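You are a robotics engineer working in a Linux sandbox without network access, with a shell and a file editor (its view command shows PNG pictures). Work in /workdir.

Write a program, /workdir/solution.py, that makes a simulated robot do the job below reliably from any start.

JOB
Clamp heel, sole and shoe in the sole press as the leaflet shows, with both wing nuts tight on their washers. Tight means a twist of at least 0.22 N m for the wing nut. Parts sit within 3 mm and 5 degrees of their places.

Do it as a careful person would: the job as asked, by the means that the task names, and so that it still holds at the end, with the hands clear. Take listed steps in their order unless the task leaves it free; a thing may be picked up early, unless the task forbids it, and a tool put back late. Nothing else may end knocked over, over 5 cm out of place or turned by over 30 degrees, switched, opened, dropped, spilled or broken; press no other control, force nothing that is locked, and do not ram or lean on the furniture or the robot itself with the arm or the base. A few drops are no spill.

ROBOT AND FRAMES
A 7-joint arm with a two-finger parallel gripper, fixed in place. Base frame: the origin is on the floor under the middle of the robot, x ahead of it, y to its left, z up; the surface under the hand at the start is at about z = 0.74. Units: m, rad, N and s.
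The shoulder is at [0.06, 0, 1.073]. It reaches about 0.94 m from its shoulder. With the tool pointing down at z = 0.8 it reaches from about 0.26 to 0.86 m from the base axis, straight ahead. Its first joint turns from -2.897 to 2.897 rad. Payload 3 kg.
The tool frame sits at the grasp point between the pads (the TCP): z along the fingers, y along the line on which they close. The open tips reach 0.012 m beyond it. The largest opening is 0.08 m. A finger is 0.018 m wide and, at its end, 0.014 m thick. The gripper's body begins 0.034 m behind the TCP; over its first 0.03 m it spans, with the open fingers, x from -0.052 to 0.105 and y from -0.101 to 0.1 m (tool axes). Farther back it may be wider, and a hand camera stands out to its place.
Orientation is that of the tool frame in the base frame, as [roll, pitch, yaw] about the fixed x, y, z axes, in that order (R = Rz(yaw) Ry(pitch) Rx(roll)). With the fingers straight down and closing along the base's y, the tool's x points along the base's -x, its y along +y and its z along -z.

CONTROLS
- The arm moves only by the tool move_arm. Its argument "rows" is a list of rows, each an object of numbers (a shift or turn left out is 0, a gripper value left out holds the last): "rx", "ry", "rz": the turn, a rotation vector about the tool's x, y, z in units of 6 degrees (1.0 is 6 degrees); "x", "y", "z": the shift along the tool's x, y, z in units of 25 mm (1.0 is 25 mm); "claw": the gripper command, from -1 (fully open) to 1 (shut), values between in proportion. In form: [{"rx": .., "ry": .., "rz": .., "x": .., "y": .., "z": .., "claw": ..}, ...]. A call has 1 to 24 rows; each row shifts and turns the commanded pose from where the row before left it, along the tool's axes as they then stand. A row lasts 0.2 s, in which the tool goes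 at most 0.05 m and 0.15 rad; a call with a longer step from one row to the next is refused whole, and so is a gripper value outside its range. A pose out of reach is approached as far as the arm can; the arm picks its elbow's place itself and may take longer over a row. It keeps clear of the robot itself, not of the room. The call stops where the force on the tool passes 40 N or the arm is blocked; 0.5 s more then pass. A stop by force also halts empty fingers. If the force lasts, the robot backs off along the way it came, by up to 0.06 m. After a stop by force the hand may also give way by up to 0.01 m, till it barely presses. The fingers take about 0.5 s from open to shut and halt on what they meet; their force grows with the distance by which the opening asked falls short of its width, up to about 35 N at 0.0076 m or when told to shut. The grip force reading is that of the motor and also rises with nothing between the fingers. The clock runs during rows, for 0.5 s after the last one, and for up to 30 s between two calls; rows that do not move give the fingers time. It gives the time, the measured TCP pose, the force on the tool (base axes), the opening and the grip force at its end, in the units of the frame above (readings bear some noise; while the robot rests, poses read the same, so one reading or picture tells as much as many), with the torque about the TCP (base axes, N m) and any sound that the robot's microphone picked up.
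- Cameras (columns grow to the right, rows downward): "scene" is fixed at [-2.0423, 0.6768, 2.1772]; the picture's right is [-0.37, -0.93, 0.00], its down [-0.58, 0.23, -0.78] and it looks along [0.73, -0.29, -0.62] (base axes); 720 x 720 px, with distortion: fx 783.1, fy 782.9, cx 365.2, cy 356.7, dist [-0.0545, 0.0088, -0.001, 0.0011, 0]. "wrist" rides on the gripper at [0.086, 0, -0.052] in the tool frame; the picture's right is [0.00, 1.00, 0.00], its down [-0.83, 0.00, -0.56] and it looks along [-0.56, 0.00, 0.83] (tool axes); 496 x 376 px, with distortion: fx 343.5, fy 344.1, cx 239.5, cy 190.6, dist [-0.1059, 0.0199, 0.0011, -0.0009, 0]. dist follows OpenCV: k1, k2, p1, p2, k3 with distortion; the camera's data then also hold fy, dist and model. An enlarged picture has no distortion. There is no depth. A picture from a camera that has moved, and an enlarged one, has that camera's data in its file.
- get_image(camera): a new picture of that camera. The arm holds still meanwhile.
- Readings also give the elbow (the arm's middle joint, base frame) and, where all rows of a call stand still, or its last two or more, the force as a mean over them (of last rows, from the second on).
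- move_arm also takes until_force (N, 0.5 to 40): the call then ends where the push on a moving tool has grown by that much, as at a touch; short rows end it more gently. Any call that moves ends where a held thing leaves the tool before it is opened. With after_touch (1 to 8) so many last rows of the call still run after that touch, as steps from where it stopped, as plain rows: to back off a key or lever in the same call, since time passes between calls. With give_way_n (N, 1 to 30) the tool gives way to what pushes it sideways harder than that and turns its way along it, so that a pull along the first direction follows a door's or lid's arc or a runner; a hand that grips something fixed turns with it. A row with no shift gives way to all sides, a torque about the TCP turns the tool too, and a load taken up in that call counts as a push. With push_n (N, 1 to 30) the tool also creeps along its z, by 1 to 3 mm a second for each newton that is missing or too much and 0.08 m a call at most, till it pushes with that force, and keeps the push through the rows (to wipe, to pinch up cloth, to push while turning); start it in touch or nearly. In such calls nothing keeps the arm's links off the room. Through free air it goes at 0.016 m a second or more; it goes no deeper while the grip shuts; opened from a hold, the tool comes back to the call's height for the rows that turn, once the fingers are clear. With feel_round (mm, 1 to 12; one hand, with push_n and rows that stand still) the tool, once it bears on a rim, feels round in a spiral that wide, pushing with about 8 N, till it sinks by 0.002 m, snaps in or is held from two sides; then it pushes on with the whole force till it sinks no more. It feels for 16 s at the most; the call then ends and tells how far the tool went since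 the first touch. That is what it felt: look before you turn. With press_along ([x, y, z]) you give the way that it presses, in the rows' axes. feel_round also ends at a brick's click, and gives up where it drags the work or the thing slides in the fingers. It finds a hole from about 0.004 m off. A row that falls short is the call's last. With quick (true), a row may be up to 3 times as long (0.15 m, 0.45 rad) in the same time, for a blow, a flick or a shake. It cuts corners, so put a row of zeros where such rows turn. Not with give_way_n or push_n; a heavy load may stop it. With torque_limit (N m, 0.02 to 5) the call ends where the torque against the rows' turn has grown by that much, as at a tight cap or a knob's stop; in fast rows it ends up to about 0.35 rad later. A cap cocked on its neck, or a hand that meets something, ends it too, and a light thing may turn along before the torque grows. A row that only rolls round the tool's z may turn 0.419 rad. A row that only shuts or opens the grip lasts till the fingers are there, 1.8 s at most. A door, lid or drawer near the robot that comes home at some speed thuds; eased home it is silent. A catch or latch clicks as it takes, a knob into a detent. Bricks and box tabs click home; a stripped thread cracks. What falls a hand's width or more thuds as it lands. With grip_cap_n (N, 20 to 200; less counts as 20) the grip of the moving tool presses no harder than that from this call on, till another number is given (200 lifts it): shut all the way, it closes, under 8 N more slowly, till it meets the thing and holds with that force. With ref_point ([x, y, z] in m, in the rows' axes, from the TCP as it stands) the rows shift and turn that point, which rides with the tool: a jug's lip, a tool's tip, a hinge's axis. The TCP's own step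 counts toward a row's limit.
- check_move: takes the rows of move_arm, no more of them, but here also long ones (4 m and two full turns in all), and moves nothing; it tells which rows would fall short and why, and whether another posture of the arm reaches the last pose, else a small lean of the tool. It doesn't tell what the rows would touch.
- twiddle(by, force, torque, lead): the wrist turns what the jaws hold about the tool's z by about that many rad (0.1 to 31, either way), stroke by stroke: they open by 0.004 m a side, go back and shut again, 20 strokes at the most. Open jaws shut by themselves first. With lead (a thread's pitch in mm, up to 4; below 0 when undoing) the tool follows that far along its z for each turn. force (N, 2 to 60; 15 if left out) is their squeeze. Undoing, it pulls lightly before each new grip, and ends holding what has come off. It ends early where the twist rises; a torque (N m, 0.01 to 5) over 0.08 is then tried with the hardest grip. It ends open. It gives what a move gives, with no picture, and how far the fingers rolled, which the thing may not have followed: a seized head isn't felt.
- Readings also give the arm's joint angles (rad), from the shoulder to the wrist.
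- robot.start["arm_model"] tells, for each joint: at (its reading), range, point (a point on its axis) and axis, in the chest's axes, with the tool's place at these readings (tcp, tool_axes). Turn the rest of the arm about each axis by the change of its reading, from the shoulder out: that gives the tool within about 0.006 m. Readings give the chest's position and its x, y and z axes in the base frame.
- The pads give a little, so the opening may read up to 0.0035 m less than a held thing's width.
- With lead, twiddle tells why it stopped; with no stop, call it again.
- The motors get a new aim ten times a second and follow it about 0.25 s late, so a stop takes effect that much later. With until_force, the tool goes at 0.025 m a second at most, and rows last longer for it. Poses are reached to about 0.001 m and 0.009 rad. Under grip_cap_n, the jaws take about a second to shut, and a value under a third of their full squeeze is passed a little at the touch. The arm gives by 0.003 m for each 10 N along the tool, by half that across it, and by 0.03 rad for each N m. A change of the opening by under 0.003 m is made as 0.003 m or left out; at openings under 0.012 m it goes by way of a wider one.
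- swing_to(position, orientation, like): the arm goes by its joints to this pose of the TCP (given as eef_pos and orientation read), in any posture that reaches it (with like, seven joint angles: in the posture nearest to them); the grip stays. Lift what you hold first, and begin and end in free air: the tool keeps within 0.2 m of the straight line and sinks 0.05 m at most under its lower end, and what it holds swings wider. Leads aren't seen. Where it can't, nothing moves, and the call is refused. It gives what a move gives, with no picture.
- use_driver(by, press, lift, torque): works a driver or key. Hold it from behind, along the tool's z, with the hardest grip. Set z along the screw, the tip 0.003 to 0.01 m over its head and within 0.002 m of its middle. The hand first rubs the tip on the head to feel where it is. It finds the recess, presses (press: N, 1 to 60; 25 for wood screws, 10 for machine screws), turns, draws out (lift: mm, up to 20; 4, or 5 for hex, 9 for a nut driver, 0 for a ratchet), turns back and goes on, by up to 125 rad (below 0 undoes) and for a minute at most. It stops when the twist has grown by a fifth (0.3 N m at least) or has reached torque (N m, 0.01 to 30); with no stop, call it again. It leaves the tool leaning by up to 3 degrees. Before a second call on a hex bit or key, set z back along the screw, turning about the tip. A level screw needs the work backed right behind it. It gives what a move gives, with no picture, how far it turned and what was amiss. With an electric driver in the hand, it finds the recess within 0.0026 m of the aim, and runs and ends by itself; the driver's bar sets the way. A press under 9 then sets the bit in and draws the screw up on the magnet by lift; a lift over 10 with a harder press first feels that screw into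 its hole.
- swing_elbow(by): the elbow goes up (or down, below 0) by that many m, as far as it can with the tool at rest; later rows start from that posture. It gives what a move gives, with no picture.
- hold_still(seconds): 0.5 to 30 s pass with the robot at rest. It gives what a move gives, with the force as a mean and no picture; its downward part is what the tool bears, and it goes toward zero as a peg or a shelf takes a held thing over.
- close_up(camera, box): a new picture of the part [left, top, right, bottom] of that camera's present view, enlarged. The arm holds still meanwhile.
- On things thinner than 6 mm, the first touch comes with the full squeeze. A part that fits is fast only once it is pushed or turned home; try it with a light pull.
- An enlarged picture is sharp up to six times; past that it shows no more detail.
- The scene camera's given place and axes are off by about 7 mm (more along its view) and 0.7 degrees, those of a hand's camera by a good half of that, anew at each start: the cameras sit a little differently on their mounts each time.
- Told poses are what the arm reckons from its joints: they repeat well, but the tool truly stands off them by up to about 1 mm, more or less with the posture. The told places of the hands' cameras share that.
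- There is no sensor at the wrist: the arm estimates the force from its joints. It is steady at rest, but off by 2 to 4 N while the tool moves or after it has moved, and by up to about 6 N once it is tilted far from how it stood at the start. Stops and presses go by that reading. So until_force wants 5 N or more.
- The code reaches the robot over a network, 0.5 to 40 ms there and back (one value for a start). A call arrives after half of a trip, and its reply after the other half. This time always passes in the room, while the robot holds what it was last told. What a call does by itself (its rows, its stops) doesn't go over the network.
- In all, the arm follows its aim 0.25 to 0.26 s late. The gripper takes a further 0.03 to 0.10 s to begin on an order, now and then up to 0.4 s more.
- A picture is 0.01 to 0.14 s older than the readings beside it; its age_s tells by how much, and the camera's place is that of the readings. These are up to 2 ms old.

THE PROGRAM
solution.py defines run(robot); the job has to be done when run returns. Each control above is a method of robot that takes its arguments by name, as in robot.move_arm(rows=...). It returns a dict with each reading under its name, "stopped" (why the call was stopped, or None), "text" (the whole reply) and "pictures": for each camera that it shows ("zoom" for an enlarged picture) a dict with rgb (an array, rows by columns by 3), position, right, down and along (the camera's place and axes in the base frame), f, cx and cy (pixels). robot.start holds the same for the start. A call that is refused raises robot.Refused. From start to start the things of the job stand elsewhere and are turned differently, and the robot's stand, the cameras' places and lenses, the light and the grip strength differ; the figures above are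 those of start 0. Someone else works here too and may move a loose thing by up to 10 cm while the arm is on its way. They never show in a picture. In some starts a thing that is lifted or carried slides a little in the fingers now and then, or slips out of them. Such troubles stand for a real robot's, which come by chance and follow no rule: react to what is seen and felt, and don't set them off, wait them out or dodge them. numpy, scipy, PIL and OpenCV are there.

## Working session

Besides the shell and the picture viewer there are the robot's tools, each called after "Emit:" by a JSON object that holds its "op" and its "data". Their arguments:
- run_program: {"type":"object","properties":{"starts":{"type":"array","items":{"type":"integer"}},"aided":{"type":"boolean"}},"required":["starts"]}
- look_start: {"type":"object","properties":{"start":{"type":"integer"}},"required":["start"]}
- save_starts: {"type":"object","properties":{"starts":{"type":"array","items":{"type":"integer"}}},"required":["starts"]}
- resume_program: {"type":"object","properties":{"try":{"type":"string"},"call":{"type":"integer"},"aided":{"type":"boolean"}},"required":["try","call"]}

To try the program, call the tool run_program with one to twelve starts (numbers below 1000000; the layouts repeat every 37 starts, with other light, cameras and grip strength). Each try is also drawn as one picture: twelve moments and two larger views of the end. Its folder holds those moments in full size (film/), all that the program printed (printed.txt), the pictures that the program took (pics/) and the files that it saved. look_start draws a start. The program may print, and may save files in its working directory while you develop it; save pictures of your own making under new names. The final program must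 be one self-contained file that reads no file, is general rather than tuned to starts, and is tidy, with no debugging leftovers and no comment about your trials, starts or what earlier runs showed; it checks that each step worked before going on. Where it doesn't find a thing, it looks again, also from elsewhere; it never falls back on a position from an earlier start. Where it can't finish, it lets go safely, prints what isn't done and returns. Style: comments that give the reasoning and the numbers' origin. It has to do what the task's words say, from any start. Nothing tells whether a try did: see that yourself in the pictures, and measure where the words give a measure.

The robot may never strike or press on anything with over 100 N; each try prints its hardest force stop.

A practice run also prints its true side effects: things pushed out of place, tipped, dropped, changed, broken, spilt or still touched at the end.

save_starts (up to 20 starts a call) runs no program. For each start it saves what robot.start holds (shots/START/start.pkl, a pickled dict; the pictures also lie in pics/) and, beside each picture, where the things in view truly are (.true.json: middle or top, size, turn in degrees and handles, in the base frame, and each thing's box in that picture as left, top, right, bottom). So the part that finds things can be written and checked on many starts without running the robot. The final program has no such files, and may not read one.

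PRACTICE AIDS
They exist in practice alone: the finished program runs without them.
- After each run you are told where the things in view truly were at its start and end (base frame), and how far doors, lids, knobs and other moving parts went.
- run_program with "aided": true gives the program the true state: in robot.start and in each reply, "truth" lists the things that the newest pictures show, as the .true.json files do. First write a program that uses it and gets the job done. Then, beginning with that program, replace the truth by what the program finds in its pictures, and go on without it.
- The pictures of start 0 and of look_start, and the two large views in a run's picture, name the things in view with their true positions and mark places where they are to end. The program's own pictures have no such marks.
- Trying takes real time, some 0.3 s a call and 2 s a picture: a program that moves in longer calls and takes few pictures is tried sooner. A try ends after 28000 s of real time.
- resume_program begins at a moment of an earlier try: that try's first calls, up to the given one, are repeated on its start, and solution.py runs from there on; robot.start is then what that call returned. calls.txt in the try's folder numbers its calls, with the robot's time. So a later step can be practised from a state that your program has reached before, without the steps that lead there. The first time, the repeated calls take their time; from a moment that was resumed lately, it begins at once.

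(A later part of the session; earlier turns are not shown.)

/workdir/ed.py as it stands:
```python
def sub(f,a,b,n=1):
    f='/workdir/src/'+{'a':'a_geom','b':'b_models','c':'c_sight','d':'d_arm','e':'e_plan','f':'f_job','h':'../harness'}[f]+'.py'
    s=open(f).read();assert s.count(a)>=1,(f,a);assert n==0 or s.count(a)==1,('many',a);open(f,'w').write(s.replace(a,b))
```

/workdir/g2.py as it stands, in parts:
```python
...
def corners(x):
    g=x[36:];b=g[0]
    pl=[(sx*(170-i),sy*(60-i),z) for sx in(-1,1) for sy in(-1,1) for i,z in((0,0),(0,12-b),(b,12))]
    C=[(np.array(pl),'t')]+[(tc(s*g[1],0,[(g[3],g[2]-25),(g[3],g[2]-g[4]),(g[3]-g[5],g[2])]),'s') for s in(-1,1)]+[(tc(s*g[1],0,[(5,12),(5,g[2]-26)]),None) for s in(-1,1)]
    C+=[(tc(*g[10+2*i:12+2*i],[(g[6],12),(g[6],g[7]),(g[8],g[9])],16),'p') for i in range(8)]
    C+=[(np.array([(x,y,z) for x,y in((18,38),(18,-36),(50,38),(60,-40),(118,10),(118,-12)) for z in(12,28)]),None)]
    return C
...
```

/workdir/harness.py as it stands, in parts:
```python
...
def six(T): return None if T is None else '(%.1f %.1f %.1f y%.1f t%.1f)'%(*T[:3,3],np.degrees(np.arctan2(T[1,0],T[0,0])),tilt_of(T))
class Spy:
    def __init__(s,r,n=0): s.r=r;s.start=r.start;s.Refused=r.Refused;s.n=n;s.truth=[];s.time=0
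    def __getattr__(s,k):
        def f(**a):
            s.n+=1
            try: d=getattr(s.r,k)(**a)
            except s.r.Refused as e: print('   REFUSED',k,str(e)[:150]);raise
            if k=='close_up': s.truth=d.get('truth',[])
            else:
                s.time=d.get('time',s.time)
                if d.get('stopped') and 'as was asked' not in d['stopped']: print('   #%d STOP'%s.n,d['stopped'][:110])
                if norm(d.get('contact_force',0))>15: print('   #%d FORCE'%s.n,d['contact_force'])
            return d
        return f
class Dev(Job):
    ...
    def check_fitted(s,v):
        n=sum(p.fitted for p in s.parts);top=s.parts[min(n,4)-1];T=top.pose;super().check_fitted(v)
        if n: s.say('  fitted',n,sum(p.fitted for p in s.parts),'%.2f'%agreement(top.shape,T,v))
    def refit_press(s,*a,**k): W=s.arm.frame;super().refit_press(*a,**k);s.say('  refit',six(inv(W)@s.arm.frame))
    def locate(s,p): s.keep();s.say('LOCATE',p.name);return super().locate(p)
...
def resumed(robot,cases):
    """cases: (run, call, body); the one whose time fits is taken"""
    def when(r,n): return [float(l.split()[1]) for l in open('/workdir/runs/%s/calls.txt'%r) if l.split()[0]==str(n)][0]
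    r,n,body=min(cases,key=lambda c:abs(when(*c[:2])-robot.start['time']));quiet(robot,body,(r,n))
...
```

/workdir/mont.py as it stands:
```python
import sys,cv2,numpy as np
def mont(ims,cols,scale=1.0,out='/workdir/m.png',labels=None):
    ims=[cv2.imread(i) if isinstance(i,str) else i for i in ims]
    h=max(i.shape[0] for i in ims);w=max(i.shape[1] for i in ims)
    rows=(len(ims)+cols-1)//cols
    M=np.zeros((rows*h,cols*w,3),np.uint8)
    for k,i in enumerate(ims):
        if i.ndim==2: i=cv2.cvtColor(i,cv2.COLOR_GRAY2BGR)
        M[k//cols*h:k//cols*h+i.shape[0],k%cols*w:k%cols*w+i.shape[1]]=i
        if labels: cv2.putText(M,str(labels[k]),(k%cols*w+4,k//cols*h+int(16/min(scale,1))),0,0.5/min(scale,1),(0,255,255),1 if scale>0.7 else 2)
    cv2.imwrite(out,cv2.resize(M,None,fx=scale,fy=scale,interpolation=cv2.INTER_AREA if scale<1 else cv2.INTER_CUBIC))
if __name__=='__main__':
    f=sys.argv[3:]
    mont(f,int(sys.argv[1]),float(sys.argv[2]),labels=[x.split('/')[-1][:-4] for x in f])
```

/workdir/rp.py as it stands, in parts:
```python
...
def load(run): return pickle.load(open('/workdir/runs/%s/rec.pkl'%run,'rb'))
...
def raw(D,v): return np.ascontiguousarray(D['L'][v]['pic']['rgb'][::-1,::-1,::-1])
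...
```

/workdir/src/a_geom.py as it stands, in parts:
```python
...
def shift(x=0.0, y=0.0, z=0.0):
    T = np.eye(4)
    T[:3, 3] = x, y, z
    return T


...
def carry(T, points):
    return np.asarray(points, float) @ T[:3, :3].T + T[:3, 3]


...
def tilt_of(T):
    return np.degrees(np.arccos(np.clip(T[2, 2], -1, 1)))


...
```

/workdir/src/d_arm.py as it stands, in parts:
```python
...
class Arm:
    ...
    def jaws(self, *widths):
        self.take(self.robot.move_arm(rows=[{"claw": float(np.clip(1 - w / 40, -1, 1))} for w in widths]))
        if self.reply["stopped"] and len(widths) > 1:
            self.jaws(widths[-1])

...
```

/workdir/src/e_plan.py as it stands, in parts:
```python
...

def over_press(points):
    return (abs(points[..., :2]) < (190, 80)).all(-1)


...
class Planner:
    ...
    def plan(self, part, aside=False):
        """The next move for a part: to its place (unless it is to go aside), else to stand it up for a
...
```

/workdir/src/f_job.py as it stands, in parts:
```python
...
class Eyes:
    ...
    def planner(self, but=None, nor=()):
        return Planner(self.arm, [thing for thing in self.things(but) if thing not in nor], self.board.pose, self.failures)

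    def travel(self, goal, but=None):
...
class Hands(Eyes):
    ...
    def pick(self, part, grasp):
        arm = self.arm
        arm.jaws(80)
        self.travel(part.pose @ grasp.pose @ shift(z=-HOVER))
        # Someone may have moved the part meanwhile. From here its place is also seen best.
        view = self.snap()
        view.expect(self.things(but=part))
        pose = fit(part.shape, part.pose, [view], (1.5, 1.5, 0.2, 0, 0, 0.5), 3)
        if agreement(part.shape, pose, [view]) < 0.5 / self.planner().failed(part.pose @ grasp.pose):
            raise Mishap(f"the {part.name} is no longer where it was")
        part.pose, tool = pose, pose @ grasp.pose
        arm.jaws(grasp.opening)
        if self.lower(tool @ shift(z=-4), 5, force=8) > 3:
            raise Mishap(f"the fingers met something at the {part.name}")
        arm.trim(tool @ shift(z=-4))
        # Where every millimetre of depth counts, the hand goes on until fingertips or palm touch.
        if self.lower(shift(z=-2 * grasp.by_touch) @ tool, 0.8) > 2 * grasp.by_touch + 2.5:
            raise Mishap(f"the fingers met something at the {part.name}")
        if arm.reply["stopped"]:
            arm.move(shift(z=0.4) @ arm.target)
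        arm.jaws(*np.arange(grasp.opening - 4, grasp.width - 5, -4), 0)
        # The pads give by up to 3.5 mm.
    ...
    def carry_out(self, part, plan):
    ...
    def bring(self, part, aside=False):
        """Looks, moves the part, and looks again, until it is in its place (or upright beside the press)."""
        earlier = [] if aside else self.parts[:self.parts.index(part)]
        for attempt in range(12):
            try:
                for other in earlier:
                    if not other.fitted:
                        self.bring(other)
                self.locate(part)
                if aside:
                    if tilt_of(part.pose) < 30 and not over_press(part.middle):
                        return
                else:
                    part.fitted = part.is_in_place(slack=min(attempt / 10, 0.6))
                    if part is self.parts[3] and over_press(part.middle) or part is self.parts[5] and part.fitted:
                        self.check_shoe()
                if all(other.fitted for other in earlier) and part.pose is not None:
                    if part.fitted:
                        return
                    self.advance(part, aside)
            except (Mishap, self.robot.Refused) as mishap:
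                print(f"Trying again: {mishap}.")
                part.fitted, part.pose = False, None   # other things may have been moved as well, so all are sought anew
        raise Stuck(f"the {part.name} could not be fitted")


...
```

```bash
cd /workdir && grep -v "fixtures\|LOCATE" runs/034_start44/log.txt | cut -c1-160 | grep -n "" | sed -n '/inspect bar/,/fingers met/p' | cut -d: -f2- | head -70; tail -22 runs/034_start44/log.txt | head -8
```

```text
#137 287s v41 inspect bar True 0.90 (149.8 -151.9 54.8 y1.8 t4.1) truth-[0.5 0.8 0. ] y2 t4
#137 287s v41 pick bar w32 c5 tw105 ln4 
#148 310s v42   picked [ 0.1 -0.   0. ] [ 155.7 -152.3   77.5] h-178.3 F[-2.2 -1.9 -2.5] M-0.16 o31.8 q3 -0.1
#148 310s v42 put (0.0 0.0 114.8 y0.0 t0.0) ln0
#149 312s v42 DROP put bar [ 17.7 -70.7 146.8]
#150 313s v42   travel failed (12.8 70.8 24.4 y0.9 t0.1) [ 17.8 -70.8 146.8] h179.1 F[-0.4 -1.5 -0.3] M-0.17 o79.7 q3 -0.2 [0.955, 0.463, -0.155, 1.911, 0.103, 
#150 313s v42   down None [ 17.8 -70.8 146.8] h179.1 F[-0.4 -1.5 -0.3] M-0.17 o79.7 q3 -0.2
Trying again: a move was forced drop.
#160 330s v46   fitted 3 3 0.85
#160 330s v46 survey [[-89, 1], [0, 0], [1, -1], [25, -87], [345, -49], [345, 11], [-12, -240], [344, 94]]
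#168 361s v50   refit (0.0 0.0 0.0 y-0.0 t0.0)
#168 361s v50 inspect bar True 0.90 (21.7 -86.0 35.6 y-3.0 t12.3) truth-[ 0.5  0.8 -0.1] y-3 t12
#168 361s v50 pick bar w32 c12 tw89 ln2 
#179 385s v51   picked [ 0.1 -0.1 -0. ] [ 54.1 -88.3  66.3] h176.9 F[-1.1 -1.3 -3.4] M-0.13 o31.8 q3 -0.3
#179 385s v51 put (0.0 0.0 114.8 y0.0 t0.0) ln10
#181 388s v52   load [0.1 0.  0. ] [-0. -0. -0.] truth-[-0.   0.1  0.1] y0 t0
#181 388s v52   refit (0.0 0.0 0.0 y-0.0 t0.0)
#186 397s v52   down (-0.7 0.7 114.3 y0.3 t0.1) [ 34.7   0.9 126.2] h-179.7 F[-1.2 -0.6  1.2] M0.12 o31.8 q3 -0.2
#196 416s v56   refit (-0.1 -0.1 -0.0 y-0.0 t0.0)
#196 416s v56 inspect bar True 0.92 (-1.0 0.4 114.8 y0.4 t0.0) truth-[ 0.4 -0.2  0.1] y0 t0
#202 430s v59   refit (-0.2 0.1 -0.0 y0.0 t0.0)
#202 430s v59 inspect shoe True 0.88 (0.7 -0.7 36.3 y-0.2 t0.0) truth-[-0.4  0.8  0.7] y-0 t0
#211 452s v62 inspect washer at the heel True 0.82 (345.0 -49.7 7.8 y173.1 t0.0) truth-[ 0.4 -0.4  0.5] y-0 t0
#211 452s v62 pick wash w26 c5 tw29 ln0 
#222 473s v63   picked [-0.3 -0.2  0. ] [345.1 -49.9  29. ] h93.0 F[-1.4 -0.8 -1.6] M-0.22 o24.7 q3 0.2
#222 473s v63 put (-150.0 0.0 132.8 y154.6 t0.0) ln0
#228 488s v65   load [ 0.4  0.1 -0.1] [ 0. -0. -0.] truth-[1.  0.  0.3] y-19 t1
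#228 488s v65   refit (-0.4 -0.5 -0.1 y-0.1 t0.0)
#233 497s v65   short 4.3 [-150.     0.5  144.7] h74.8 F[-0.8  0.1  0.3] M-0.09 o24.7 q3 0.3
#233 497s v65   down (-150.2 0.1 134.6 y154.8 t0.2) [-150.     0.5  144.7] h74.8 F[-0.8  0.1  0.3] M-0.09 o24.7 q3 0.3
#241 509s v68   refit (0.0 0.3 -0.0 y0.0 t0.0)
#241 509s v68 inspect washer at the heel True 0.88 (-150.2 -0.3 132.5 y41.2 t0.0) truth-[0.2 0.6 0.8] y-19 t0
#247 522s v71 inspect washer at the toe True 0.81 (345.1 10.5 8.1 y-91.9 t0.0) truth-[0.6 0.6 0.2] y0 t0
#247 522s v71 pick wash w26 c5 tw22 ln0 
#258 544s v72   picked [-0. -0.  0.] [345.5   9.9  29.1] h87.8 F[-0.8  0.1 -0.7] M-0.12 o24.7 q3 0.1
#258 544s v72 put (150.0 0.0 132.8 y-129.5 t0.0) ln0
#259 548s v72 DROP put washer at the toe [188.7  46.5 180.2]
#260 550s v72   travel failed (-0.5 -0.3 0.6 y0.3 t0.4) [188.7  46.5 180.1] h50.2 F[-0.7 -0.2  0.3] M-0.02 o80.1 q3 0.0 [0.55, 0.845, 0.049, 1.157, -0.045, 1.14
#260 550s v72   down None [188.7  46.5 180.1] h50.2 F[-0.7 -0.2  0.3] M-0.02 o80.1 q3 0.0
Trying again: a move was forced drop.
#270 566s v76   fitted 5 5 0.82
#270 566s v76 survey [[-89, 1], [0, 0], [1, -1], [-1, 0], [-150, 0], [162, 41], [-12, -240], [345, 94]]
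#276 584s v79 inspect washer at the toe True 0.77 (162.8 40.2 14.4 y134.1 t0.0) truth-[ 0.4  0.6 -0.1] y31 t0
#276 584s v79 pick wash w26 c22 tw94 ln30 tips
#285 627s v80   short 4.6 [167.4  39.7  30.4] h174.2 F[-1.3 -2.4  2.3] M0.00 o44.0 q3 0.6
Trying again: the fingers met something at the washer at the toe.
#439 1021s v120 put (-30.0 -150.0 0.0 y60.0 t0.0) ln0
#440 1022s v120 DROP put washer at the heel [-169.3  -24.6  173.3]
#441 1023s v120   travel failed (-173.9 -70.3 -141.4 y63.0 t0.1) [-169.3  -24.5  173.1] h97.0 F[ 0.4 -1.3  0. ] M-0.17 o79.7 q3 -0.1 [1.171, 0.635, -0.117, 1.543, 0.086, 0.967, 0.131]
#441 1023s v120   down None [-169.3  -24.5  173.1] h97.0 F[ 0.4 -1.3  0. ] M-0.17 o79.7 q3 -0.1
Trying again: a move was forced drop.
#443 1027s v120 LOCATE washer at the heel
#451 1039s v124   fixtures (-0.0 0.0 0.0 y-0.0 t0.0) (-2.1 2.9 0.0 y0.5 t0.0)
~~~~~^^^^^^^^^^^^^^^
```

```bash
cd /workdir && export OMP_NUM_THREADS=1 OPENBLAS_NUM_THREADS=1 && cat > q1.py <<'E'
from rp import *
D=load('034_start37')
ims=[raw(D,v) for v in (30,31,39,45)]
D=load('034_start44')
ims+=[raw(D,v) for v in (85,106)]
mont(ims,2,0.9)
E
python q1.py; grep -v "refit\|fixtures\|LOCATE\|short" runs/034_start49/log.txt | cut -c1-150 | sed -n 3,52p
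```

```text
#25 44s v11 survey [[260, 10], [-366, -60], [-251, -60], [7, -130], [345, -49], [345, 11], [303, 129], [249, -218]]
#31 77s v14 inspect heel True 0.82 (259.9 9.5 8.3 y89.9 t0.0) truth-[ 0.3  0.3 -0.5] y90 t0
#31 77s v14 pick heel w64 c7 tw112 ln0 
#42 97s v15   picked [ 0.8 -0.  -0. ] [260.8   9.8  35.2] h180.0 F[ 1.3 -0.7 -3.1] M-0.02 o63.9 q3 0.2
#42 97s v15 put (250.0 -90.0 0.0 y60.0 t0.0) ln0
#44 99s v16   load [-0.   0.3  0.1] [ 0.  0. -0.] truth-[-0.7  1.1 -0.4] y60 t0
#49 105s v16   down (250.2 -90.2 0.2 y60.1 t0.3) [250.5 -89.9  15.3] h150.1 F[ 0.8 -1.2  0.3] M0.08 o63.9 q3 0.1
#57 117s v19 inspect heel True 0.81 (249.3 -90.1 0.6 y60.0 t0.0) truth-[-0.4  0.5 -0.7] y60 t0
#57 117s v19 pick heel w58 c5 tw175 ln0 
Trying again: the heel is no longer where it was.
#72 147s v24 survey [[249, -89], [-365, -60], [-251, -59], [7, -130], [345, -49], [345, 11], [303, 128], [249, -218]]
#78 174s v27 inspect heel True 0.82 (249.4 -89.9 0.5 y60.0 t0.0) truth-[-0.5  0.4 -0.7] y60 t0
#78 174s v27 pick heel w58 c13 tw175 ln0 
#89 196s v28   picked [ 0.8  0.9 -0.1] [251.6 -84.8  27. ] h-119.9 F[ 1.3  1.1 -0.9] M-0.09 o57.0 q3 0.2
#89 196s v28 put (-87.0 0.0 14.6 y0.0 t0.0) ln0
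#92 204s v29   load [-0.4  0.1  0. ] [-0.   0.   0.1] truth-[-0.5  0.  -2. ] y-1 t3
#97 213s v29   down (-86.7 0.9 14.8 y0.1 t0.2) [-81.4   1.7  30. ] h-179.7 F[0. 0. 0.] M0.05 o57.0 q3 0.2
#105 226s v32 inspect heel True 0.82 (-87.5 0.8 14.6 y-0.2 t0.0) truth-[-0.2  0.4 -0.5] y0 t0
#111 240s v35 inspect sole True 0.92 (-365.5 -60.3 8.1 y90.1 t0.0) truth-[-0.   0.5 -0. ] y90 t0
#111 240s v35 pick sole w53 c8 tw140 ln0 
#122 262s v36   picked [ 0.5 -0.2 -0.1] [-369.3  -75.    28. ] h-89.9 F[ 0.9 -0.1 -2.9] M0.00 o53.6 q3 0.6
#122 262s v36 put (0.0 0.0 30.5 y0.0 t0.0) ln0
#125 269s v37   load [0.3 0.  0.1] [ 0.   0.  -0.1] truth-[-0.2 -0.3  0.1] y0 t0
#155 307s v37   down (2.4 -0.2 37.7 y1.0 t0.7) [-12.9   4.1  46.5] h-179.1 F[2.1 0.5 0.1] M0.11 o52.1 q3 0.3
Trying again: the sole did not go down.
#170 339s v41   fitted 1 1 0.81
#170 339s v41 survey [[-88, 1], [-365, -57], [-251, -60], [7, -131], [345, -50], [345, 10], [303, 127], [249, -218]]
#177 375s v44 inspect sole True 0.92 (-365.4 -57.9 8.2 y87.8 t0.0) truth-[-0.4  0.  -0.1] y88 t0
#177 375s v44 pick sole w53 c7 tw138 ln0 
#189 399s v45   picked [ 0.3 -0.3 -0.1] [-370.9  -73.6   28.2] h-92.2 F[ 1.4  0.9 -2.2] M0.01 o53.6 q3 0.6
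#189 399s v45 put (0.0 0.0 30.5 y0.0 t0.0) ln0
#192 406s v46   load [0.5 0.  0.2] [ 0.  -0.   0.1] truth-[-0.5 -0.  -0.1] y0 t0
#197 414s v46   down (-0.6 0.2 29.9 y0.3 t0.1) [-16.2   4.7  38.3] h-179.6 F[ 0.6 -0.9  1. ] M0.17 o53.6 q3 0.2
#205 428s v49 inspect sole True 0.92 (-0.7 1.0 30.5 y0.4 t0.0) truth-[ 0.1 -0.2 -0.4] y0 t0
#211 440s v52 inspect shoe True 0.84 (-250.1 -60.4 0.2 y90.0 t0.0) truth-[-0.  -1.2  0.5] y90 t0
#211 440s v52 pick shoe w46 c5 tw148 ln0 tips
#222 465s v53   picked [ 0.3 -0.9 -0. ] [-251.3  -96.6   47.9] h-89.8 F[ 1.7 -0.9 -2.4] M-0.08 o45.0 q3 0.6
#222 465s v53 put (0.0 0.0 36.3 y0.0 t0.0) ln0
#225 472s v54   load [0. 0. 0.] [0. 0. 0.] truth-[-0.   0.3  0.1] y0 t1
#230 479s v54   down (-0.5 -0.4 36.6 y-0.3 t0.1) [-35.6   2.1  72.7] h179.7 F[ 1.4 -0.4 -2.6] M0.10 o45.0 q3 0.3
#238 492s v57 inspect shoe True 0.87 (-0.2 -0.7 36.3 y-0.7 t0.0) truth-[-0.7 -0.4  0.3] y-1 t0
#246 514s v61 inspect bar True 0.89 (3.0 -129.4 35.6 y-0.3 t12.2) truth-[ 0.   0.3 -0.4] y0 t12
#246 514s v61 pick bar w32 c5 tw86 ln12 
#259 540s v62   picked [ 0.7 -0.3 -0.1] [   6.7 -116.8   89.7] h179.9 F[-0.5 -1.2 -1.2] M0.14 o31.9 q3 -0.2
#259 540s v62 put (0.0 0.0 114.8 y0.0 t0.0) ln0
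#260 542s v62 DROP put bar [  6.4 -22.8 173. ]
#261 543s v62   travel failed (1.3 22.9 -1.0 y0.1 t0.1) [  6.3 -22.9 172.9] h179.9 F[ 0.1 -0.9 -1.2] M0.22 o80.0 q3 -0.2 [0.997, 0.161, -0.162, 2.293,
#261 543s v62   down None [  6.3 -22.9 172.9] h179.9 F[ 0.1 -0.9 -1.2] M0.22 o80.0 q3 -0.2
Trying again: a move was forced drop.
#271 560s v66   fitted 3 3 0.89
```

View /workdir/m.png

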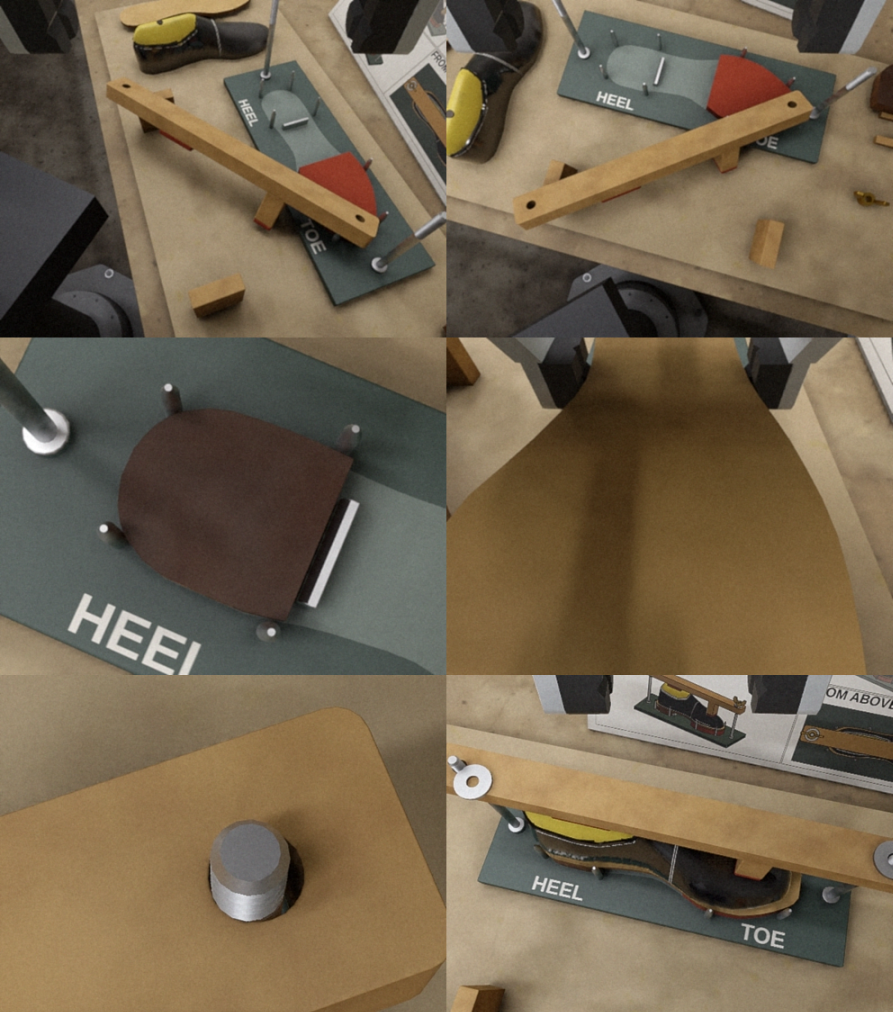

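```bash
cd /workdir && grep -A18 "v37   load" runs/034_start49/log.txt | cut -c1-130; echo; grep -v "fixtures\|LOCATE\|refit\|fitted" runs/034_start49/log.txt | cut -c1-150 | sed -n '/DROP put bar/,/inspect washer/p' | head -40
```

```text
#125 269s v37   load [0.3 0.  0.1] [ 0.   0.  -0.1] truth-[-0.2 -0.3  0.1] y0 t0
#125 269s v37   refit (0.0 -0.4 -0.0 y0.0 t0.0)
#130 276s v37   short 16.5 [-15.5   4.2  53.2] h-179.9 F[ 0.5 -0.4 -0.8] M0.16 o52.1 q3 0.3
#132 278s v37   short 17.0 [-14.    4.6  53.7] h179.8 F[ 0.4 -1.7  0.6] M0.16 o52.1 q3 0.3
#134 281s v37   short 17.9 [-15.2   5.4  54.6] h-179.6 F[-2.2 -2.3  1.6] M0.33 o52.1 q3 0.3
#136 283s v37   short 17.8 [-16.1   5.1  54.5] h179.8 F[-2.3 -1.8  1.1] M0.22 o52.1 q3 0.3
#138 285s v37   short 17.8 [-17.5   5.   54.5] h179.6 F[ 1.2 -0.6 -0.4] M0.11 o52.1 q3 0.3
#140 288s v37   short 12.6 [-15.1   3.8  49.3] h179.6 F[1.9 0.7 1.8] M0.12 o52.1 q3 0.3
#142 291s v37   short 9.8 [-14.6   4.7  46.5] h-179.5 F[1.2 0.9 1.5] M0.16 o52.1 q3 0.3
#144 294s v37   short 9.8 [-14.3   4.4  46.5] h-179.6 F[-2.1 -1.9  1.2] M0.38 o52.1 q3 0.3
#146 296s v37   short 9.8 [-14.6   4.5  46.5] h-179.6 F[-0.2  0.4 -0.4] M0.25 o52.1 q3 0.3
#148 299s v37   short 9.5 [-17.7   4.9  46.2] h-179.4 F[0.  1.5 0.4] M0.38 o52.1 q3 0.3
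#150 301s v37   short 11.9 [-17.2   4.5  48.6] h-179.9 F[ 2.6  4.6 -0.9] M0.56 o52.1 q3 0.3
#153 304s v37   short 12.5 [-14.    2.5  49.2] h179.5 F[ 0.   1.2 -1.4] M0.07 o52.1 q3 0.3
#155 307s v37   short 9.8 [-12.9   4.1  46.5] h-179.1 F[2.1 0.5 0.1] M0.11 o52.1 q3 0.3
#155 307s v37   down (2.4 -0.2 37.7 y1.0 t0.7) [-12.9   4.1  46.5] h-179.1 F[2.1 0.5 0.1] M0.11 o52.1 q3 0.3
#159 320s v37   short 25.6 [-369.8  -75.    16.6] h-90.0 F[ 1.6 -0.2  1.7] M0.05 o52.1 q3 0.6
Trying again: the sole did not go down.
#161 323s v37 LOCATE sole

#260 542s v62 DROP put bar [  6.4 -22.8 173. ]
#261 543s v62   travel failed (1.3 22.9 -1.0 y0.1 t0.1) [  6.3 -22.9 172.9] h179.9 F[ 0.1 -0.9 -1.2] M0.22 o80.0 q3 -0.2 [0.997, 0.161, -0.162, 2.293,
#261 543s v62   down None [  6.3 -22.9 172.9] h179.9 F[ 0.1 -0.9 -1.2] M0.22 o80.0 q3 -0.2
Trying again: a move was forced drop.
#271 560s v66 survey [[-88, 1], [-1, 1], [1, -1], [-9, -56], [345, -49], [345, 10], [303, 127], [249, -218]]
#279 594s v70 inspect bar True 0.89 (-12.9 -59.2 49.1 y0.6 t12.9) truth-[-0.5 -0.6  0. ] y1 t13
#288 617s v73 inspect shoe True 0.86 (-0.1 -0.8 36.3 y-0.6 t0.0) truth-[-0.6 -0.5  0.3] y-1 t0
#288 617s v73 pick bar w32 c17 tw89 ln13 
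#297 641s v74   short 3.2 [ 16.9 -59.7  77.6] h-179.1 F[ 0.6 -0.2  0. ] M0.15 o42.2 q3 -0.1
Trying again: the fingers met something at the bar.
#307 658s v78 survey [[-88, 1], [-1, 1], [1, -1], [-9, -57], [345, -49], [345, 11], [303, 128], [249, -218]]
#315 686s v82 inspect bar True 0.88 (-12.9 -59.3 49.3 y0.6 t12.9) truth-[-0.3 -0.6 -0.1] y1 t13
#321 701s v85 inspect shoe True 0.86 (-0.9 4.7 36.3 y1.0 t0.0) truth-[-0.4  0.3  0.3] y1 t0
#329 721s v89 inspect bar True 0.89 (-12.9 -59.2 49.2 y0.6 t12.9) truth-[-0.2 -0.8 -0. ] y1 t13
#329 721s v89 pick bar w32 c14 tw-91 ln4 
#341 747s v90   picked [ 0.5  0.1 -0. ] [ 19.3 -59.4  81.1] h1.6 F[ 0.  -1.4 -2.8] M0.10 o31.9 q3 -1.1
#341 747s v90 put (0.0 -170.0 56.0 y0.0 t0.0) ln10
   #342 STOP stopped in row 4: the held thing left the tool; the commanded pose is now the measured one
#342 748s v90   travel failed (19.9 79.9 -21.4 y-2.3 t2.7) [ 19.9 -90.1 129.8] h2.3 F[ 0.2 -0.1 -0.7] M0.20 o0.0 q3 -1.4 [2.187, 0.511, -1.351, 2.466,
#342 748s v90   down (-15.2 -91.3 115.2 y2.2 t2.8) [ 19.9 -90.1 129.8] h2.3 F[ 0.2 -0.1 -0.7] M0.20 o0.0 q3 -1.4
Trying again: a move was stopped in row 4: the held thing left the tool.
#355 768s v94 survey [[-88, 1], [-1, 1], [0, 5], [-11, -88], [345, -49], [345, 11], [303, 128], [249, -218]]
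#363 797s v98 inspect bar True 0.86 (-12.6 -104.1 16.2 y-8.8 t90.3) truth-[ 0.7 -0.2 -0.1] y-9 t90
#363 797s v98 pick bar w22 c19 tw-5 ln20 
   #376 STOP stopped in row 3: the held thing left the tool; the commanded pose is now the measured one
Trying again: the bar did not come up.
#389 846s v103 survey [[-88, 1], [-1, 1], [0, 5], [-11, -85], [345, -49], [345, 11], [303, 128], [249, -218]]
#397 875s v107 inspect bar True 0.84 (-11.1 -101.2 19.9 y-1.6 t103.0) truth-[-0.3 -0.  -0.2] y-2 t103
#397 875s v107 pick bar w18 c7 tw83 ln13 
#409 900s v108   picked [-0.3 -0.5 -0.1] [  -6.7 -118.3   60.9] h178.2 F[ 0.  -0.4 -3.9] M-0.04 o18.0 q3 -0.1
#409 900s v108 put (0.0 -170.3 67.9 y0.0 t48.0) ln42
#411 903s v109   load [0.3 0.1 0.1] [-0.  -0.   0.1] truth-[ 0.1  0.9 -0.3] y0 t48
#416 911s v109   short 4.0 [   4.8 -176.    75.9] h-179.7 F[ 1.6 -1.1 -0.5] M-0.05 o18.0 q3 -0.1
#416 911s v109   down (0.1 -171.2 67.9 y0.3 t48.2) [   4.8 -176.    75.9] h-179.7 F[ 1.6 -1.1 -0.5] M-0.05 o18.0 q3 -0.1
#426 933s v113 inspect bar True 0.91 (0.3 -162.1 56.0 y-0.1 t0.0) truth-[ 0.1 -0.4 -0.4] y0 t0
#435 950s v116 inspect shoe True 0.87 (-1.0 4.7 36.3 y1.0 t0.0) truth-[-0.6  0.2  0.3] y1 t0
#435 950s v116 pick shoe w46 c5 tw84 ln0 tips
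#446 974s v117   picked [-0.8 -0.2 -0. ] [-35.7   6.6  93.4] h-179.0 F[ 1.5 -1.  -4.9] M-0.08 o45.0 q3 0.1
#446 974s v117 put (0.0 0.0 36.3 y0.0 t0.0) ln0
#448 975s v118   load [0. 0. 0.] [0. 0. 0.] truth-[-0.4 -0.5  0.8] y0 t0
```

```bash
cd /workdir && grep -v "fixtures\|LOCATE\|refit\|fitted" runs/034_start51/log.txt | cut -c1-150 | sed -n '/inspect wing/,$p' | head -64; grep -h -B3 -A2 "STOP.*40 N" runs/034_start{41,48,51}/log.txt | cut -c1-150
```

```text
#626 1341s v173 inspect wing nut at the heel True 0.82 (276.1 70.2 -0.0 y23.9 t0.0) truth-[-0.8  0.4 -0.1] y-156 t0
#626 1341s v173 pick wing w3 c11 tw142 ln10 
#637 1364s v174   picked [ 0.4  0.  -0. ] [264.8  65.4  36.9] h-155.7 F[ 0.3  1.8 -1.6] M0.02 o3.4 q3 0.4
#637 1364s v174 put (250.0 -90.0 0.0 y0.0 t0.0) ln10
#638 1366s v174 DROP put wing nut at the heel [279.2 -25.   49.8]
#639 1367s v174   travel failed (41.6 -65.1 2.7 y-0.1 t0.3) [279.1 -24.9  50.1] h-179.9 F[-0.6  0.6 -0.5] M0.06 o79.7 q3 0.3 [0.033, 0.932, 0.269, 1.4
#639 1367s v174   down None [279.1 -24.9  50.1] h-179.9 F[-0.6  0.6 -0.5] M0.06 o79.7 q3 0.3
Trying again: a move was forced drop.
#649 1383s v178 survey [[-86, 1], [0, 0], [0, 0], [0, 1], [-150, 0], [150, -1], [294, -6], [227, -187]]
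#655 1401s v181 inspect wing nut at the heel True 0.79 (290.2 4.8 8.3 y21.6 t89.8) truth-[-0.7  0.1 -0.1] y-159 t90
#655 1401s v181 pick wing w42 c20 tw55 ln7 tips
#664 1430s v182   short 3.1 [298.8 -16.5  13.6] h111.8 F[-1.3 -0.3  6.6] M-0.06 o51.5 q3 0.2
   #666 STOP stopped in row 3: the held thing left the tool; the commanded pose is now the measured one
Trying again: the wing nut at the heel did not come up.
#676 1449s v186 survey [[-86, 1], [0, 0], [0, 0], [0, 1], [-150, 0], [150, -1], [284, 1], [227, -187]]
#682 1467s v189 inspect wing nut at the heel True 0.78 (284.6 12.1 8.3 y-1.0 t89.8) truth-[ 0.1 -0.1 -0.1] y179 t90
#682 1467s v189 pick wing w18 c10 tw121 ln0 tips
   #692 STOP stopped in row 1: the force on the tool passed its limit at 40 N (the readings are from after the stop); the c
#696 1501s v190   short 26.8 [292.    6.5  17.8] h179.0 F[ 6.9  2.  -0.1] M0.09 o15.2 q3 0.4
Trying again: the wing nut at the heel did not come up.
#706 1519s v194 survey [[-86, 1], [0, 0], [0, 0], [0, 1], [-150, 0], [150, -1], [289, 3], [227, -187]]
#712 1536s v197 inspect wing nut at the heel True 0.81 (286.2 13.3 8.2 y15.6 t89.6) truth-[-0.3 -0.7 -0. ] y-165 t90
#712 1536s v197 pick wing w40 c11 tw29 ln1 tips
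   #723 STOP stopped in row 3: the held thing left the tool; the commanded pose is now the measured one
Trying again: the wing nut at the heel did not come up.
#733 1594s v202 survey [[-86, 1], [0, 0], [0, 0], [0, 1], [-150, 0], [150, -1], [290, -30], [228, -188]]
#739 1610s v205 inspect wing nut at the heel True 0.78 (279.6 -26.4 8.2 y67.1 t90.0) truth-[-0.4  0.6  0.1] y-113 t90
#739 1610s v205 pick wing w42 c21 tw-79 ln30 tips
#753 1643s v206   picked [-0.1  0.1 -0. ] [306.9 -38.1  54.1] h-22.9 F[ 0.1 -1.4  0.2] M0.14 o39.7 q3 0.1
#753 1643s v206 put (0.5 -0.5 133.3 y-120.0 t3.5) ln57
#756 1652s v207   load [ 0.4 -0.1  0.2] [-0.  0.  0.] truth-[-0.4 -0.4 -0.2] y60 t4
#761 1659s v207   short 3.9 [  5.5  -5.5 148.5] h133.2 F[ 0.9 -1.6  2.3] M0.28 o39.7 q3 1.1
#761 1659s v207   down (0.8 -0.5 133.2 y-119.9 t3.5) [  5.5  -5.5 148.5] h133.2 F[ 0.9 -1.6  2.3] M0.28 o39.7 q3 1.1
#772 1678s v210 inspect wing nut at the heel True 0.73 (-0.0 -0.9 132.6 y61.0 t0.0) truth-[-0.9  0.   0.3] y61 t0
#772 1678s v210 pick wing w17 c6 tw-19 ln0 
#783 1697s v211   picked [ 0.  0. -0.] [  0.1  -1.7 159.7] h61.0 F[-1.1  0.3 -0.3] M-0.10 o16.4 q3 -0.1
#783 1697s v211 put (-150.0 0.0 142.8 y-107.2 t0.0) ln0
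#788 1709s v213   load [-0.5 -0.  -0. ] [-0. -0. -0.] truth-[-0.6 -0.2  0.5] y-107 t0
#793 1716s v213   down (-149.7 -0.2 142.7 y-107.2 t0.1) [-149.5    0.3  157.1] h-107.3 F[ 0.   1.  -0.3] M-0.04 o16.4 q3 0.3
#795 1725s v213   started (-149.9 0.1 141.5 y12.7 t0.4) [-150.4   -0.1  155.9] h12.7 F[ 0.6 -0.2  6. ] M-0.05 o16.4 q3 -0.3
#803 1738s v216 inspect wing nut at the heel True 0.79 (-150.0 -0.1 141.5 y15.2 t0.0) truth-[-0.5  0.1  0.4] y15 t0
#809 1752s v219 inspect wing nut at the toe True 0.78 (227.4 -187.7 -0.1 y-45.2 t0.0) truth-[ 0.3 -0.1 -0. ] y135 t0
#809 1752s v219 pick wing w17 c6 tw82 ln0 
#820 1774s v220   picked [-0.3 -0.2 -0. ] [ 227.  -187.8   26.5] h135.0 F[ 0.   0.3 -1.5] M-0.08 o16.4 q3 -0.2
#820 1774s v220 put (150.0 0.0 142.8 y47.6 t0.0) ln0
#821 1775s v220 DROP put wing nut at the toe [ 213.3 -164.9   28. ]
#822 1776s v220   travel failed (-19.0 158.1 158.6 y72.0 t0.1) [ 213.4 -165.    27.9] h155.6 F[ 0.   1.2 -1. ] M-0.07 o80.0 q3 -0.1 [0.305, 0.613, -0.
#822 1776s v220   down None [ 213.4 -165.    27.9] h155.6 F[ 0.   1.2 -1. ] M-0.07 o80.0 q3 -0.1
Trying again: a move was forced drop.
#832 1793s v224 survey [[-86, 1], [0, 0], [0, 0], [0, 1], [-150, 0], [150, -1], [-150, 0], [223, -179]]
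#838 1808s v227 inspect wing nut at the toe True 0.76 (222.7 -180.0 0.1 y142.2 t0.0) truth-[ 0.1 -0.  -0.2] y142 t0
#838 1808s v227 pick wing w17 c6 tw88 ln0 
#849 1827s v228   picked [ 0.1  0.3 -0. ] [ 222.9 -180.3   26.7] h142.0 F[-0.9  0.  -1.3] M0.05 o16.4 q3 -0.1
#849 1827s v228 put (150.0 0.0 142.8 y-132.4 t0.0) ln0
#854 1836s v230   load [-0.1 -0.   0. ] [ 0.  -0.   0.1] truth-[-1.   0.2  0.5] y-132 t0
#859 1842s v230   down (150.2 0.4 143.1 y-132.7 t0.1) [150.3   0.5 157.6] h-132.6 F[ 0.1 -0.1  1.3] M-0.01 o16.4 q3 0.2
#861 1852s v230   started (150.7 -0.0 140.4 y-12.8 t0.4) [150.6  -0.  154.9] h-12.7 F[-2.9 -2.4  7.1] M0.14 o15.5 q3 -0.5
#869 1865s v233 inspect wing nut at the toe True 0.79 (150.0 -0.1 141.4 y-169.6 t0.0) truth-[-0.   0.1  0.4] y10 t0
#869 1865s v233 DONE
#392 845s v110 survey [[-88, 1], [0, 0], [1, 1], [0, 0], [19, -126], [345, 10], [334, -207], [432, 1]]
#398 862s v113 inspect washer at the heel True 0.84 (19.0 -126.2 0.3 y134.9 t0.0) truth-[ 0.1 -0.  -0.4] y28 t0
#398 862s v113 pick wash w26 c10 tw36 ln0 tips
   #408 STOP stopped in row 2: the force on the tool passed its limit at 40 N (the readings are from after the stop); the c
#410 881s v114   picked [-0.5 -0.2 -0. ] [  18.7 -125.9   23.7] h114.9 F[ 0.5  0.9 -0.7] M0.00 o24.8 q3 -0.0
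#410 881s v114 put (-150.0 0.0 132.8 y88.5 t0.0) ln0
--
#339 730s v93 survey [[-88, 0], [0, 1], [0, 1], [0, 1], [-149, 0], [322, 15], [296, -34], [436, -130]]
#346 749s v96 inspect washer at the toe True 0.85 (322.4 14.0 0.0 y-114.5 t0.0) truth-[-0.4 -0.1 -0.1] y-23 t0
#346 749s v96 pick wash w26 c11 tw-59 ln0 tips
   #356 STOP stopped in row 4: the force on the tool passed its limit at 40 N (the readings are from after the stop); the c
#358 771s v97   picked [-0.1  0.3  0. ] [322.   14.8  24.8] h5.8 F[-0.8  0.6 -0.2] M0.21 o23.1 q3 -0.1
#358 771s v97 put (150.0 0.0 132.8 y-37.8 t0.0) ln0
--
#548 1163s v150 survey [[-86, 1], [0, 0], [0, 0], [0, 1], [-150, 0], [30, -169], [276, 71], [232, -190]]
#554 1180s v153 inspect washer at the toe True 0.84 (30.5 -169.3 0.3 y3.5 t0.0) truth-[-0.8 -0.1 -0.3] y-82 t0
#554 1180s v153 pick wash w26 c10 tw-69 ln0 tips
   #564 STOP stopped in row 4: the force on the tool passed its limit at 40 N (the readings are from after the stop); the c
#566 1199s v154   picked [-0.3 -0.   0. ] [  30.1 -169.3   24.2] h3.5 F[-0.2  1.5  0. ] M-0.03 o24.8 q3 0.0
#566 1199s v154 put (150.0 0.0 132.8 y37.6 t0.0) ln0
--
#676 1449s v186 survey [[-86, 1], [0, 0], [0, 0], [0, 1], [-150, 0], [150, -1], [284, 1], [227, -187]]
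#682 1467s v189 inspect wing nut at the heel True 0.78 (284.6 12.1 8.3 y-1.0 t89.8) truth-[ 0.1 -0.1 -0.1] y179 t90
#682 1467s v189 pick wing w18 c10 tw121 ln0 tips
   #692 STOP stopped in row 1: the force on the tool passed its limit at 40 N (the readings are from after the stop); the c
#696 1501s v190   short 26.8 [292.    6.5  17.8] h179.0 F[ 6.9  2.  -0.1] M0.09 o15.2 q3 0.4
Trying again: the wing nut at the heel did not come up.
```

```bash
cd /workdir && diff -rq src old/src_v5; for x in "41 405" "48 353" "51 561"; do set -- $x; grep -A5 "^ *$2 " runs/034_start$1/calls.txt | cut -c1-260; echo; done
```

```text
Files src/__pycache__/e_plan.cpython-313.pyc and old/src_v5/__pycache__/e_plan.cpython-313.pyc differ
Files src/__pycache__/f_job.cpython-313.pyc and old/src_v5/__pycache__/f_job.cpython-313.pyc differ
405 874.7 s move_arm
406 875.6 s move_arm
407 878.2 s move_arm
408 878.9 s move_arm
409 879.8 s move_arm
410 880.9 s move_arm

353 763.9 s move_arm
354 764.9 s move_arm
355 767.0 s move_arm
356 768.6 s move_arm
357 769.6 s move_arm
358 770.7 s move_arm

561 1192.2 s move_arm
562 1193.1 s move_arm
563 1195.5 s move_arm
564 1197.2 s move_arm
565 1198.2 s move_arm
566 1199.3 s move_arm
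```

```bash
cd /workdir && python - <<'E'
from ed import sub
sub('f','''        arm.jaws(80)
        self.travel(part.pose @ grasp.pose @ shift(z=-HOVER))
''','''        arm.jaws(grasp.opening)
        self.travel(part.pose @ grasp.pose @ shift(z=-HOVER))
''')
sub('f','''        part.pose, tool = pose, pose @ grasp.pose
        arm.jaws(grasp.opening)
''','''        part.pose, tool = pose, pose @ grasp.pose
''')
sub('e','''def over_press(points):
    return (abs(points[..., :2]) < (190, 80)).all(-1)
''','''def over_press(points, margin=20):
    return (abs(points[..., :2]) < PRESS.corners[:, :2].max(0) + margin).all(-1)
''')
sub('f','''if tilt_of(part.pose) < 30 and not over_press(part.middle):''','''if tilt_of(part.pose) < 30 and not over_press(carry(part.pose, part.shape.points), 0).any():''')
sub('h',"if n: s.say('  fitted'","if n and T is not None: s.say('  fitted'")
sub('h',"                if norm(d.get('contact_force',0))>15:","                if VERB: print('   #%d'%s.n,k,len(a.get('rows',())),np.multiply(d['eef_pos'],1000),np.array(d['contact_force']),'o%.1f'%(d['opening']*1000),(d.get('stopped') or '')[:40])\n                if norm(d.get('contact_force',0))>15:")
sub('h',"class Spy:","VERB=[]\nclass Spy:")
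E
for r in 41 48 51; do grep -B14 "STOP.*40 N" runs/034_start$r/log.txt | grep LOCATE | head -1; done
```

```text
#381 828s v106 LOCATE washer at the heel
#331 718s v89 LOCATE washer at the toe
#531 1134s v143 LOCATE washer at the heel
```

```bash
cd /workdir && grep -B8 "#564 STOP" runs/034_start51/log.txt | grep LOCATE; cat > solution.py <<'E'
import sys; sys.path.insert(0,"/workdir")
from harness import *
def test(k):
    def body(J):
        p=J.parts[k]
        for _ in range(3):
            J.locate(p);plan=J.planner(but=p).plan(p,aside=True);VERB.append(1)
            try: J.carry_out(p,plan)
            except Mishap as e: print('Trying',e)
            VERB.clear()
    return body
def run(robot): resumed(robot,[('034_start41',381,test(4)),('034_start48',331,test(5))])
E
```

```text
#540 1148s v146 LOCATE washer at the toe
```

Emit:
{"op": "resume_program", "data": {"try": "034_start48", "call": 331, "aided": true}}

```text
start 48: the program ran to its end; ended at 960 s after 90 calls; force stops 2, the hardest at 40 N; side effects: none; picture: runs/035_start48/film.png
truly, at the start (base frame, m): heel block middle [0.572, 0.26, 0.763], turned -108.0 degrees; leather sole middle [0.054, 0.628, 0.76], turned 45.0 degrees; small patent shoe middle [0.136, 0.546, 0.784], turned 45.0 degrees; press bar middle [0.261, 0.297, 0.765], turned 139.0 degrees; press washer middle [0.606, 0.175, 0.758], turned -45.0 degrees; press washer middle [0.564, 0.132, 0.758], turned -45.0 degrees; wing nut middle [0.571, 0.011, 0.753], turned -59.0 degrees; wing nut middle [0.539, 0.178, 0.76], turned -55.0 degrees
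truly, at the end (base frame, m): heel block middle [0.293, 0.473, 0.771], turned -45.0 degrees; leather sole middle [0.356, 0.412, 0.782], turned -45.0 degrees; small patent shoe middle [0.356, 0.412, 0.82], turned -45.0 degrees; press bar middle [0.356, 0.411, 0.848], turned -45.0 degrees; press washer middle [0.455, 0.157, 0.75], turned 44.0 degrees; press washer middle [0.25, 0.517, 0.883], turned -128.0 degrees; wing nut middle [0.539, 0.178, 0.76], turned -55.0 degrees; sole press middle [0.355, 0.412, 0.821], turned -45.0 degrees; press board middle [0.313, 0.369, 0.772], turned -45.0 degrees
#419 956s v19 DONE
```

```bash
cd /workdir && sed -n '/pick wash/,/picked/p' runs/035_start48/log.txt | cut -c1-130
```

```text
#346 753s v7 pick wash w26 c11 tw-64 ln0 tips
   #347 move_arm 1 [588.1 144.1 907. ] [0.6 0.8 1.2] o43.9 
   #348 move_arm 21 [594.1 193.3 815.8] [-0.6 -1.   1.1] o43.9 
   #350 move_arm 12 [593.5 194.  765.8] [0.1 0.  0.9] o43.9 
   #351 move_arm 2 [593.3 193.7 764.9] [0.2 0.2 0.9] o43.9 
   #352 move_arm 2 [592.4 193.5 765.7] [0.2 0.5 1. ] o43.9 
   #353 move_arm 2 [593.4 194.2 764.7] [-0.3  0.2  0.9] o43.9 
   #354 move_arm 8 [593.8 194.2 761. ] [0.2 1.5 4.7] o43.9 
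   #355 STOP stopped in row 2: the force on the tool passed its limit at 40 N (the readings are from after the stop); the c
   #355 move_arm 6 [593.3 194.  761.2] [-0.2  0.5  0.1] o36.0 stopped in row 2: the force on the tool 
   #356 move_arm 1 [593.4 194.1 761.2] [-0.2  0.5  0.1] o23.1 
   #357 move_arm 3 [593.  193.8 773.4] [ 0.1  0.4 -1.6] o23.1 
#357 800s v8   picked [-0.3 -0.1  0. ] [322.2  13.8  24.6] h1.1 F[ 0.1  0.4 -1.6] M0.18 o23.1 q3 -0.1
#372 824s v12 pick wash w26 c10 tw-66 ln0 tips
   #373 move_arm 1 [451.2 106.5 907.5] [-0.8  0.2  0. ] o43.5 
   #374 move_arm 21 [454.6 156.8 816.1] [0.  0.3 0.3] o43.5 
   #376 move_arm 12 [455.1 157.1 765.7] [-0.6 -0.4  1.7] o43.5 
   #377 move_arm 2 [454.9 157.1 764.4] [-0.6 -0.6  1.8] o43.5 
   #378 move_arm 2 [454.2 156.7 765.7] [-0.6  0.   0.2] o43.5 
   #379 move_arm 2 [454.5 158.  764.5] [-0.1 -0.5  0.8] o43.5 
   #380 move_arm 8 [454.6 156.9 761.3] [-0.9 -0.3  0.7] o43.5 stopped in row 8: the force on the tool 
   #381 move_arm 1 [454.6 157.  761.3] [-0.9 -0.3  0.4] o43.5 
   #382 move_arm 6 [454.6 157.  761.4] [-1.1 -0.3  0.2] o24.5 
   #383 move_arm 3 [454.7 156.9 773.3] [-1.2 -0.7 -2.1] o24.5 
#383 872s v13   picked [-0.2 -0.1 -0. ] [ 250.3 -110.    24.5] h0.7 F[-1.2 -0.7 -2.1] M0.05 o24.5 q3 -0.0
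#398 896s v17 pick wash w26 c10 tw20 ln0 tips
   #399 move_arm 1 [450.4 106.6 907.2] [-1.3 -0.6  0.7] o44.2 
   #400 move_arm 10 [454.6 157.2 816.7] [-1.3  0.   2.2] o44.2 
   #402 move_arm 12 [454.8 157.2 765.8] [0.5 0.5 0.2] o44.2 
   #403 move_arm 2 [454.6 157.3 764.8] [0.1 0.2 0.4] o44.2 
   #404 move_arm 2 [454.1 158.1 766. ] [-0.7  0.1 -1.1] o44.2 
   #405 move_arm 2 [454.7 157.  764.8] [-0.9  0.5 -1.2] o44.2 
   #406 move_arm 9 [455.5 156.8 761.2] [-0.5  0.1  0.8] o44.2 stopped in row 8: the force on the tool 
   #407 move_arm 1 [454.8 157.8 761.4] [-0.1  0.3 -0.3] o44.2 
   #408 move_arm 6 [454.9 157.7 761.3] [ 0.3 -0.3  0.6] o24.8 
   #409 move_arm 3 [455.  157.9 773.3] [-0.8 -0.4 -1. ] o24.8 
#409 941s v18   picked [-0.   0.3 -0. ] [ 249.8 -109.1   24.5] h86.5 F[-0.8 -0.4 -1. ] M0.14 o24.8 q3 -0.1
```

```bash
cd /workdir && grep -B7 -A3 "STOP.*40 N" runs/035_start48/log.txt | tail -12 | cut -c1-150; grep -l "STOP.*40 N" runs/03*/log.txt | wc -l; grep -h -A1 "STOP.*40 N" runs/03[1-4]*/log.txt | grep -v "STOP\|--" | cut -c1-100
```

```text
--
   #412 move_arm 4 [454.7 157.6 773.4] [-1.6  0.2  2. ] o24.8 
   #413 move_arm 2 [453.4 157.8 772.7] [-1.6  0.7  2. ] o24.8 
   #414 move_arm 2 [454.9 157.5 773.4] [-2.3  0.6  1.7] o24.8 
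   #415 move_arm 2 [453.1 157.5 772.3] [-0.7 -0.1  2. ] o24.8 
   #416 move_arm 12 [454.9 157.5 760.9] [ 0.  -1.6  1.7] o24.8 stopped in row 12: the force on the tool
#416 952s v19   short 3.8 [ 250.  -109.5   12.1] h179.8 F[ 0.  -1.6  1.7] M0.24 o24.8 q3 0.2
#416 952s v19   down (250.6 -109.5 -0.2 y-0.2 t0.1) [ 250.  -109.5   12.1] h179.8 F[ 0.  -1.6  1.7] M0.24 o24.8 q3 0.2
   #417 STOP stopped in row 3: the force on the tool passed its limit at 40 N (the readings are from after the stop); the c
   #417 move_arm 5 [454.9 157.3 761.1] [-1.6 -0.7  1. ] o31.3 stopped in row 3: the force on the tool 
   #418 move_arm 1 [454.8 157.4 761. ] [-0.9 -0.9  1.1] o35.4 
   #419 move_arm 5 [454.2 156.8 816.3] [-2.   0.4 -0.5] o35.4 
7
#437 963s v19   short 5.2 [-209.6 -170.    13.4] h139.8 F[-0.5  0.   0.3] M0.11 o23.4 q3 0.4
#126 283s v34   short 4.7 [ 328.3 -196.    14.7] h150.3 F[-0.2 -0.4  0.5] M0.21 o56.2 q3 0.4
#410 881s v114   picked [-0.5 -0.2 -0. ] [  18.7 -125.9   23.7] h114.9 F[ 0.5  0.9 -0.7] M0.00 o24.8
#304 699s v87   travel failed (31.1 1.2 -40.7 y0.1 t0.7) [199.3  25.7 121.1] h-20.4 F[ 1.1 -3.2  1.6
#358 771s v97   picked [-0.1  0.3  0. ] [322.   14.8  24.8] h5.8 F[-0.8  0.6 -0.2] M0.21 o23.1 q3 -0
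#566 1199s v154   picked [-0.3 -0.   0. ] [  30.1 -169.3   24.2] h3.5 F[-0.2  1.5  0. ] M-0.03 o24.8
#696 1501s v190   short 26.8 [292.    6.5  17.8] h179.0 F[ 6.9  2.  -0.1] M0.09 o15.2 q3 0.4
```

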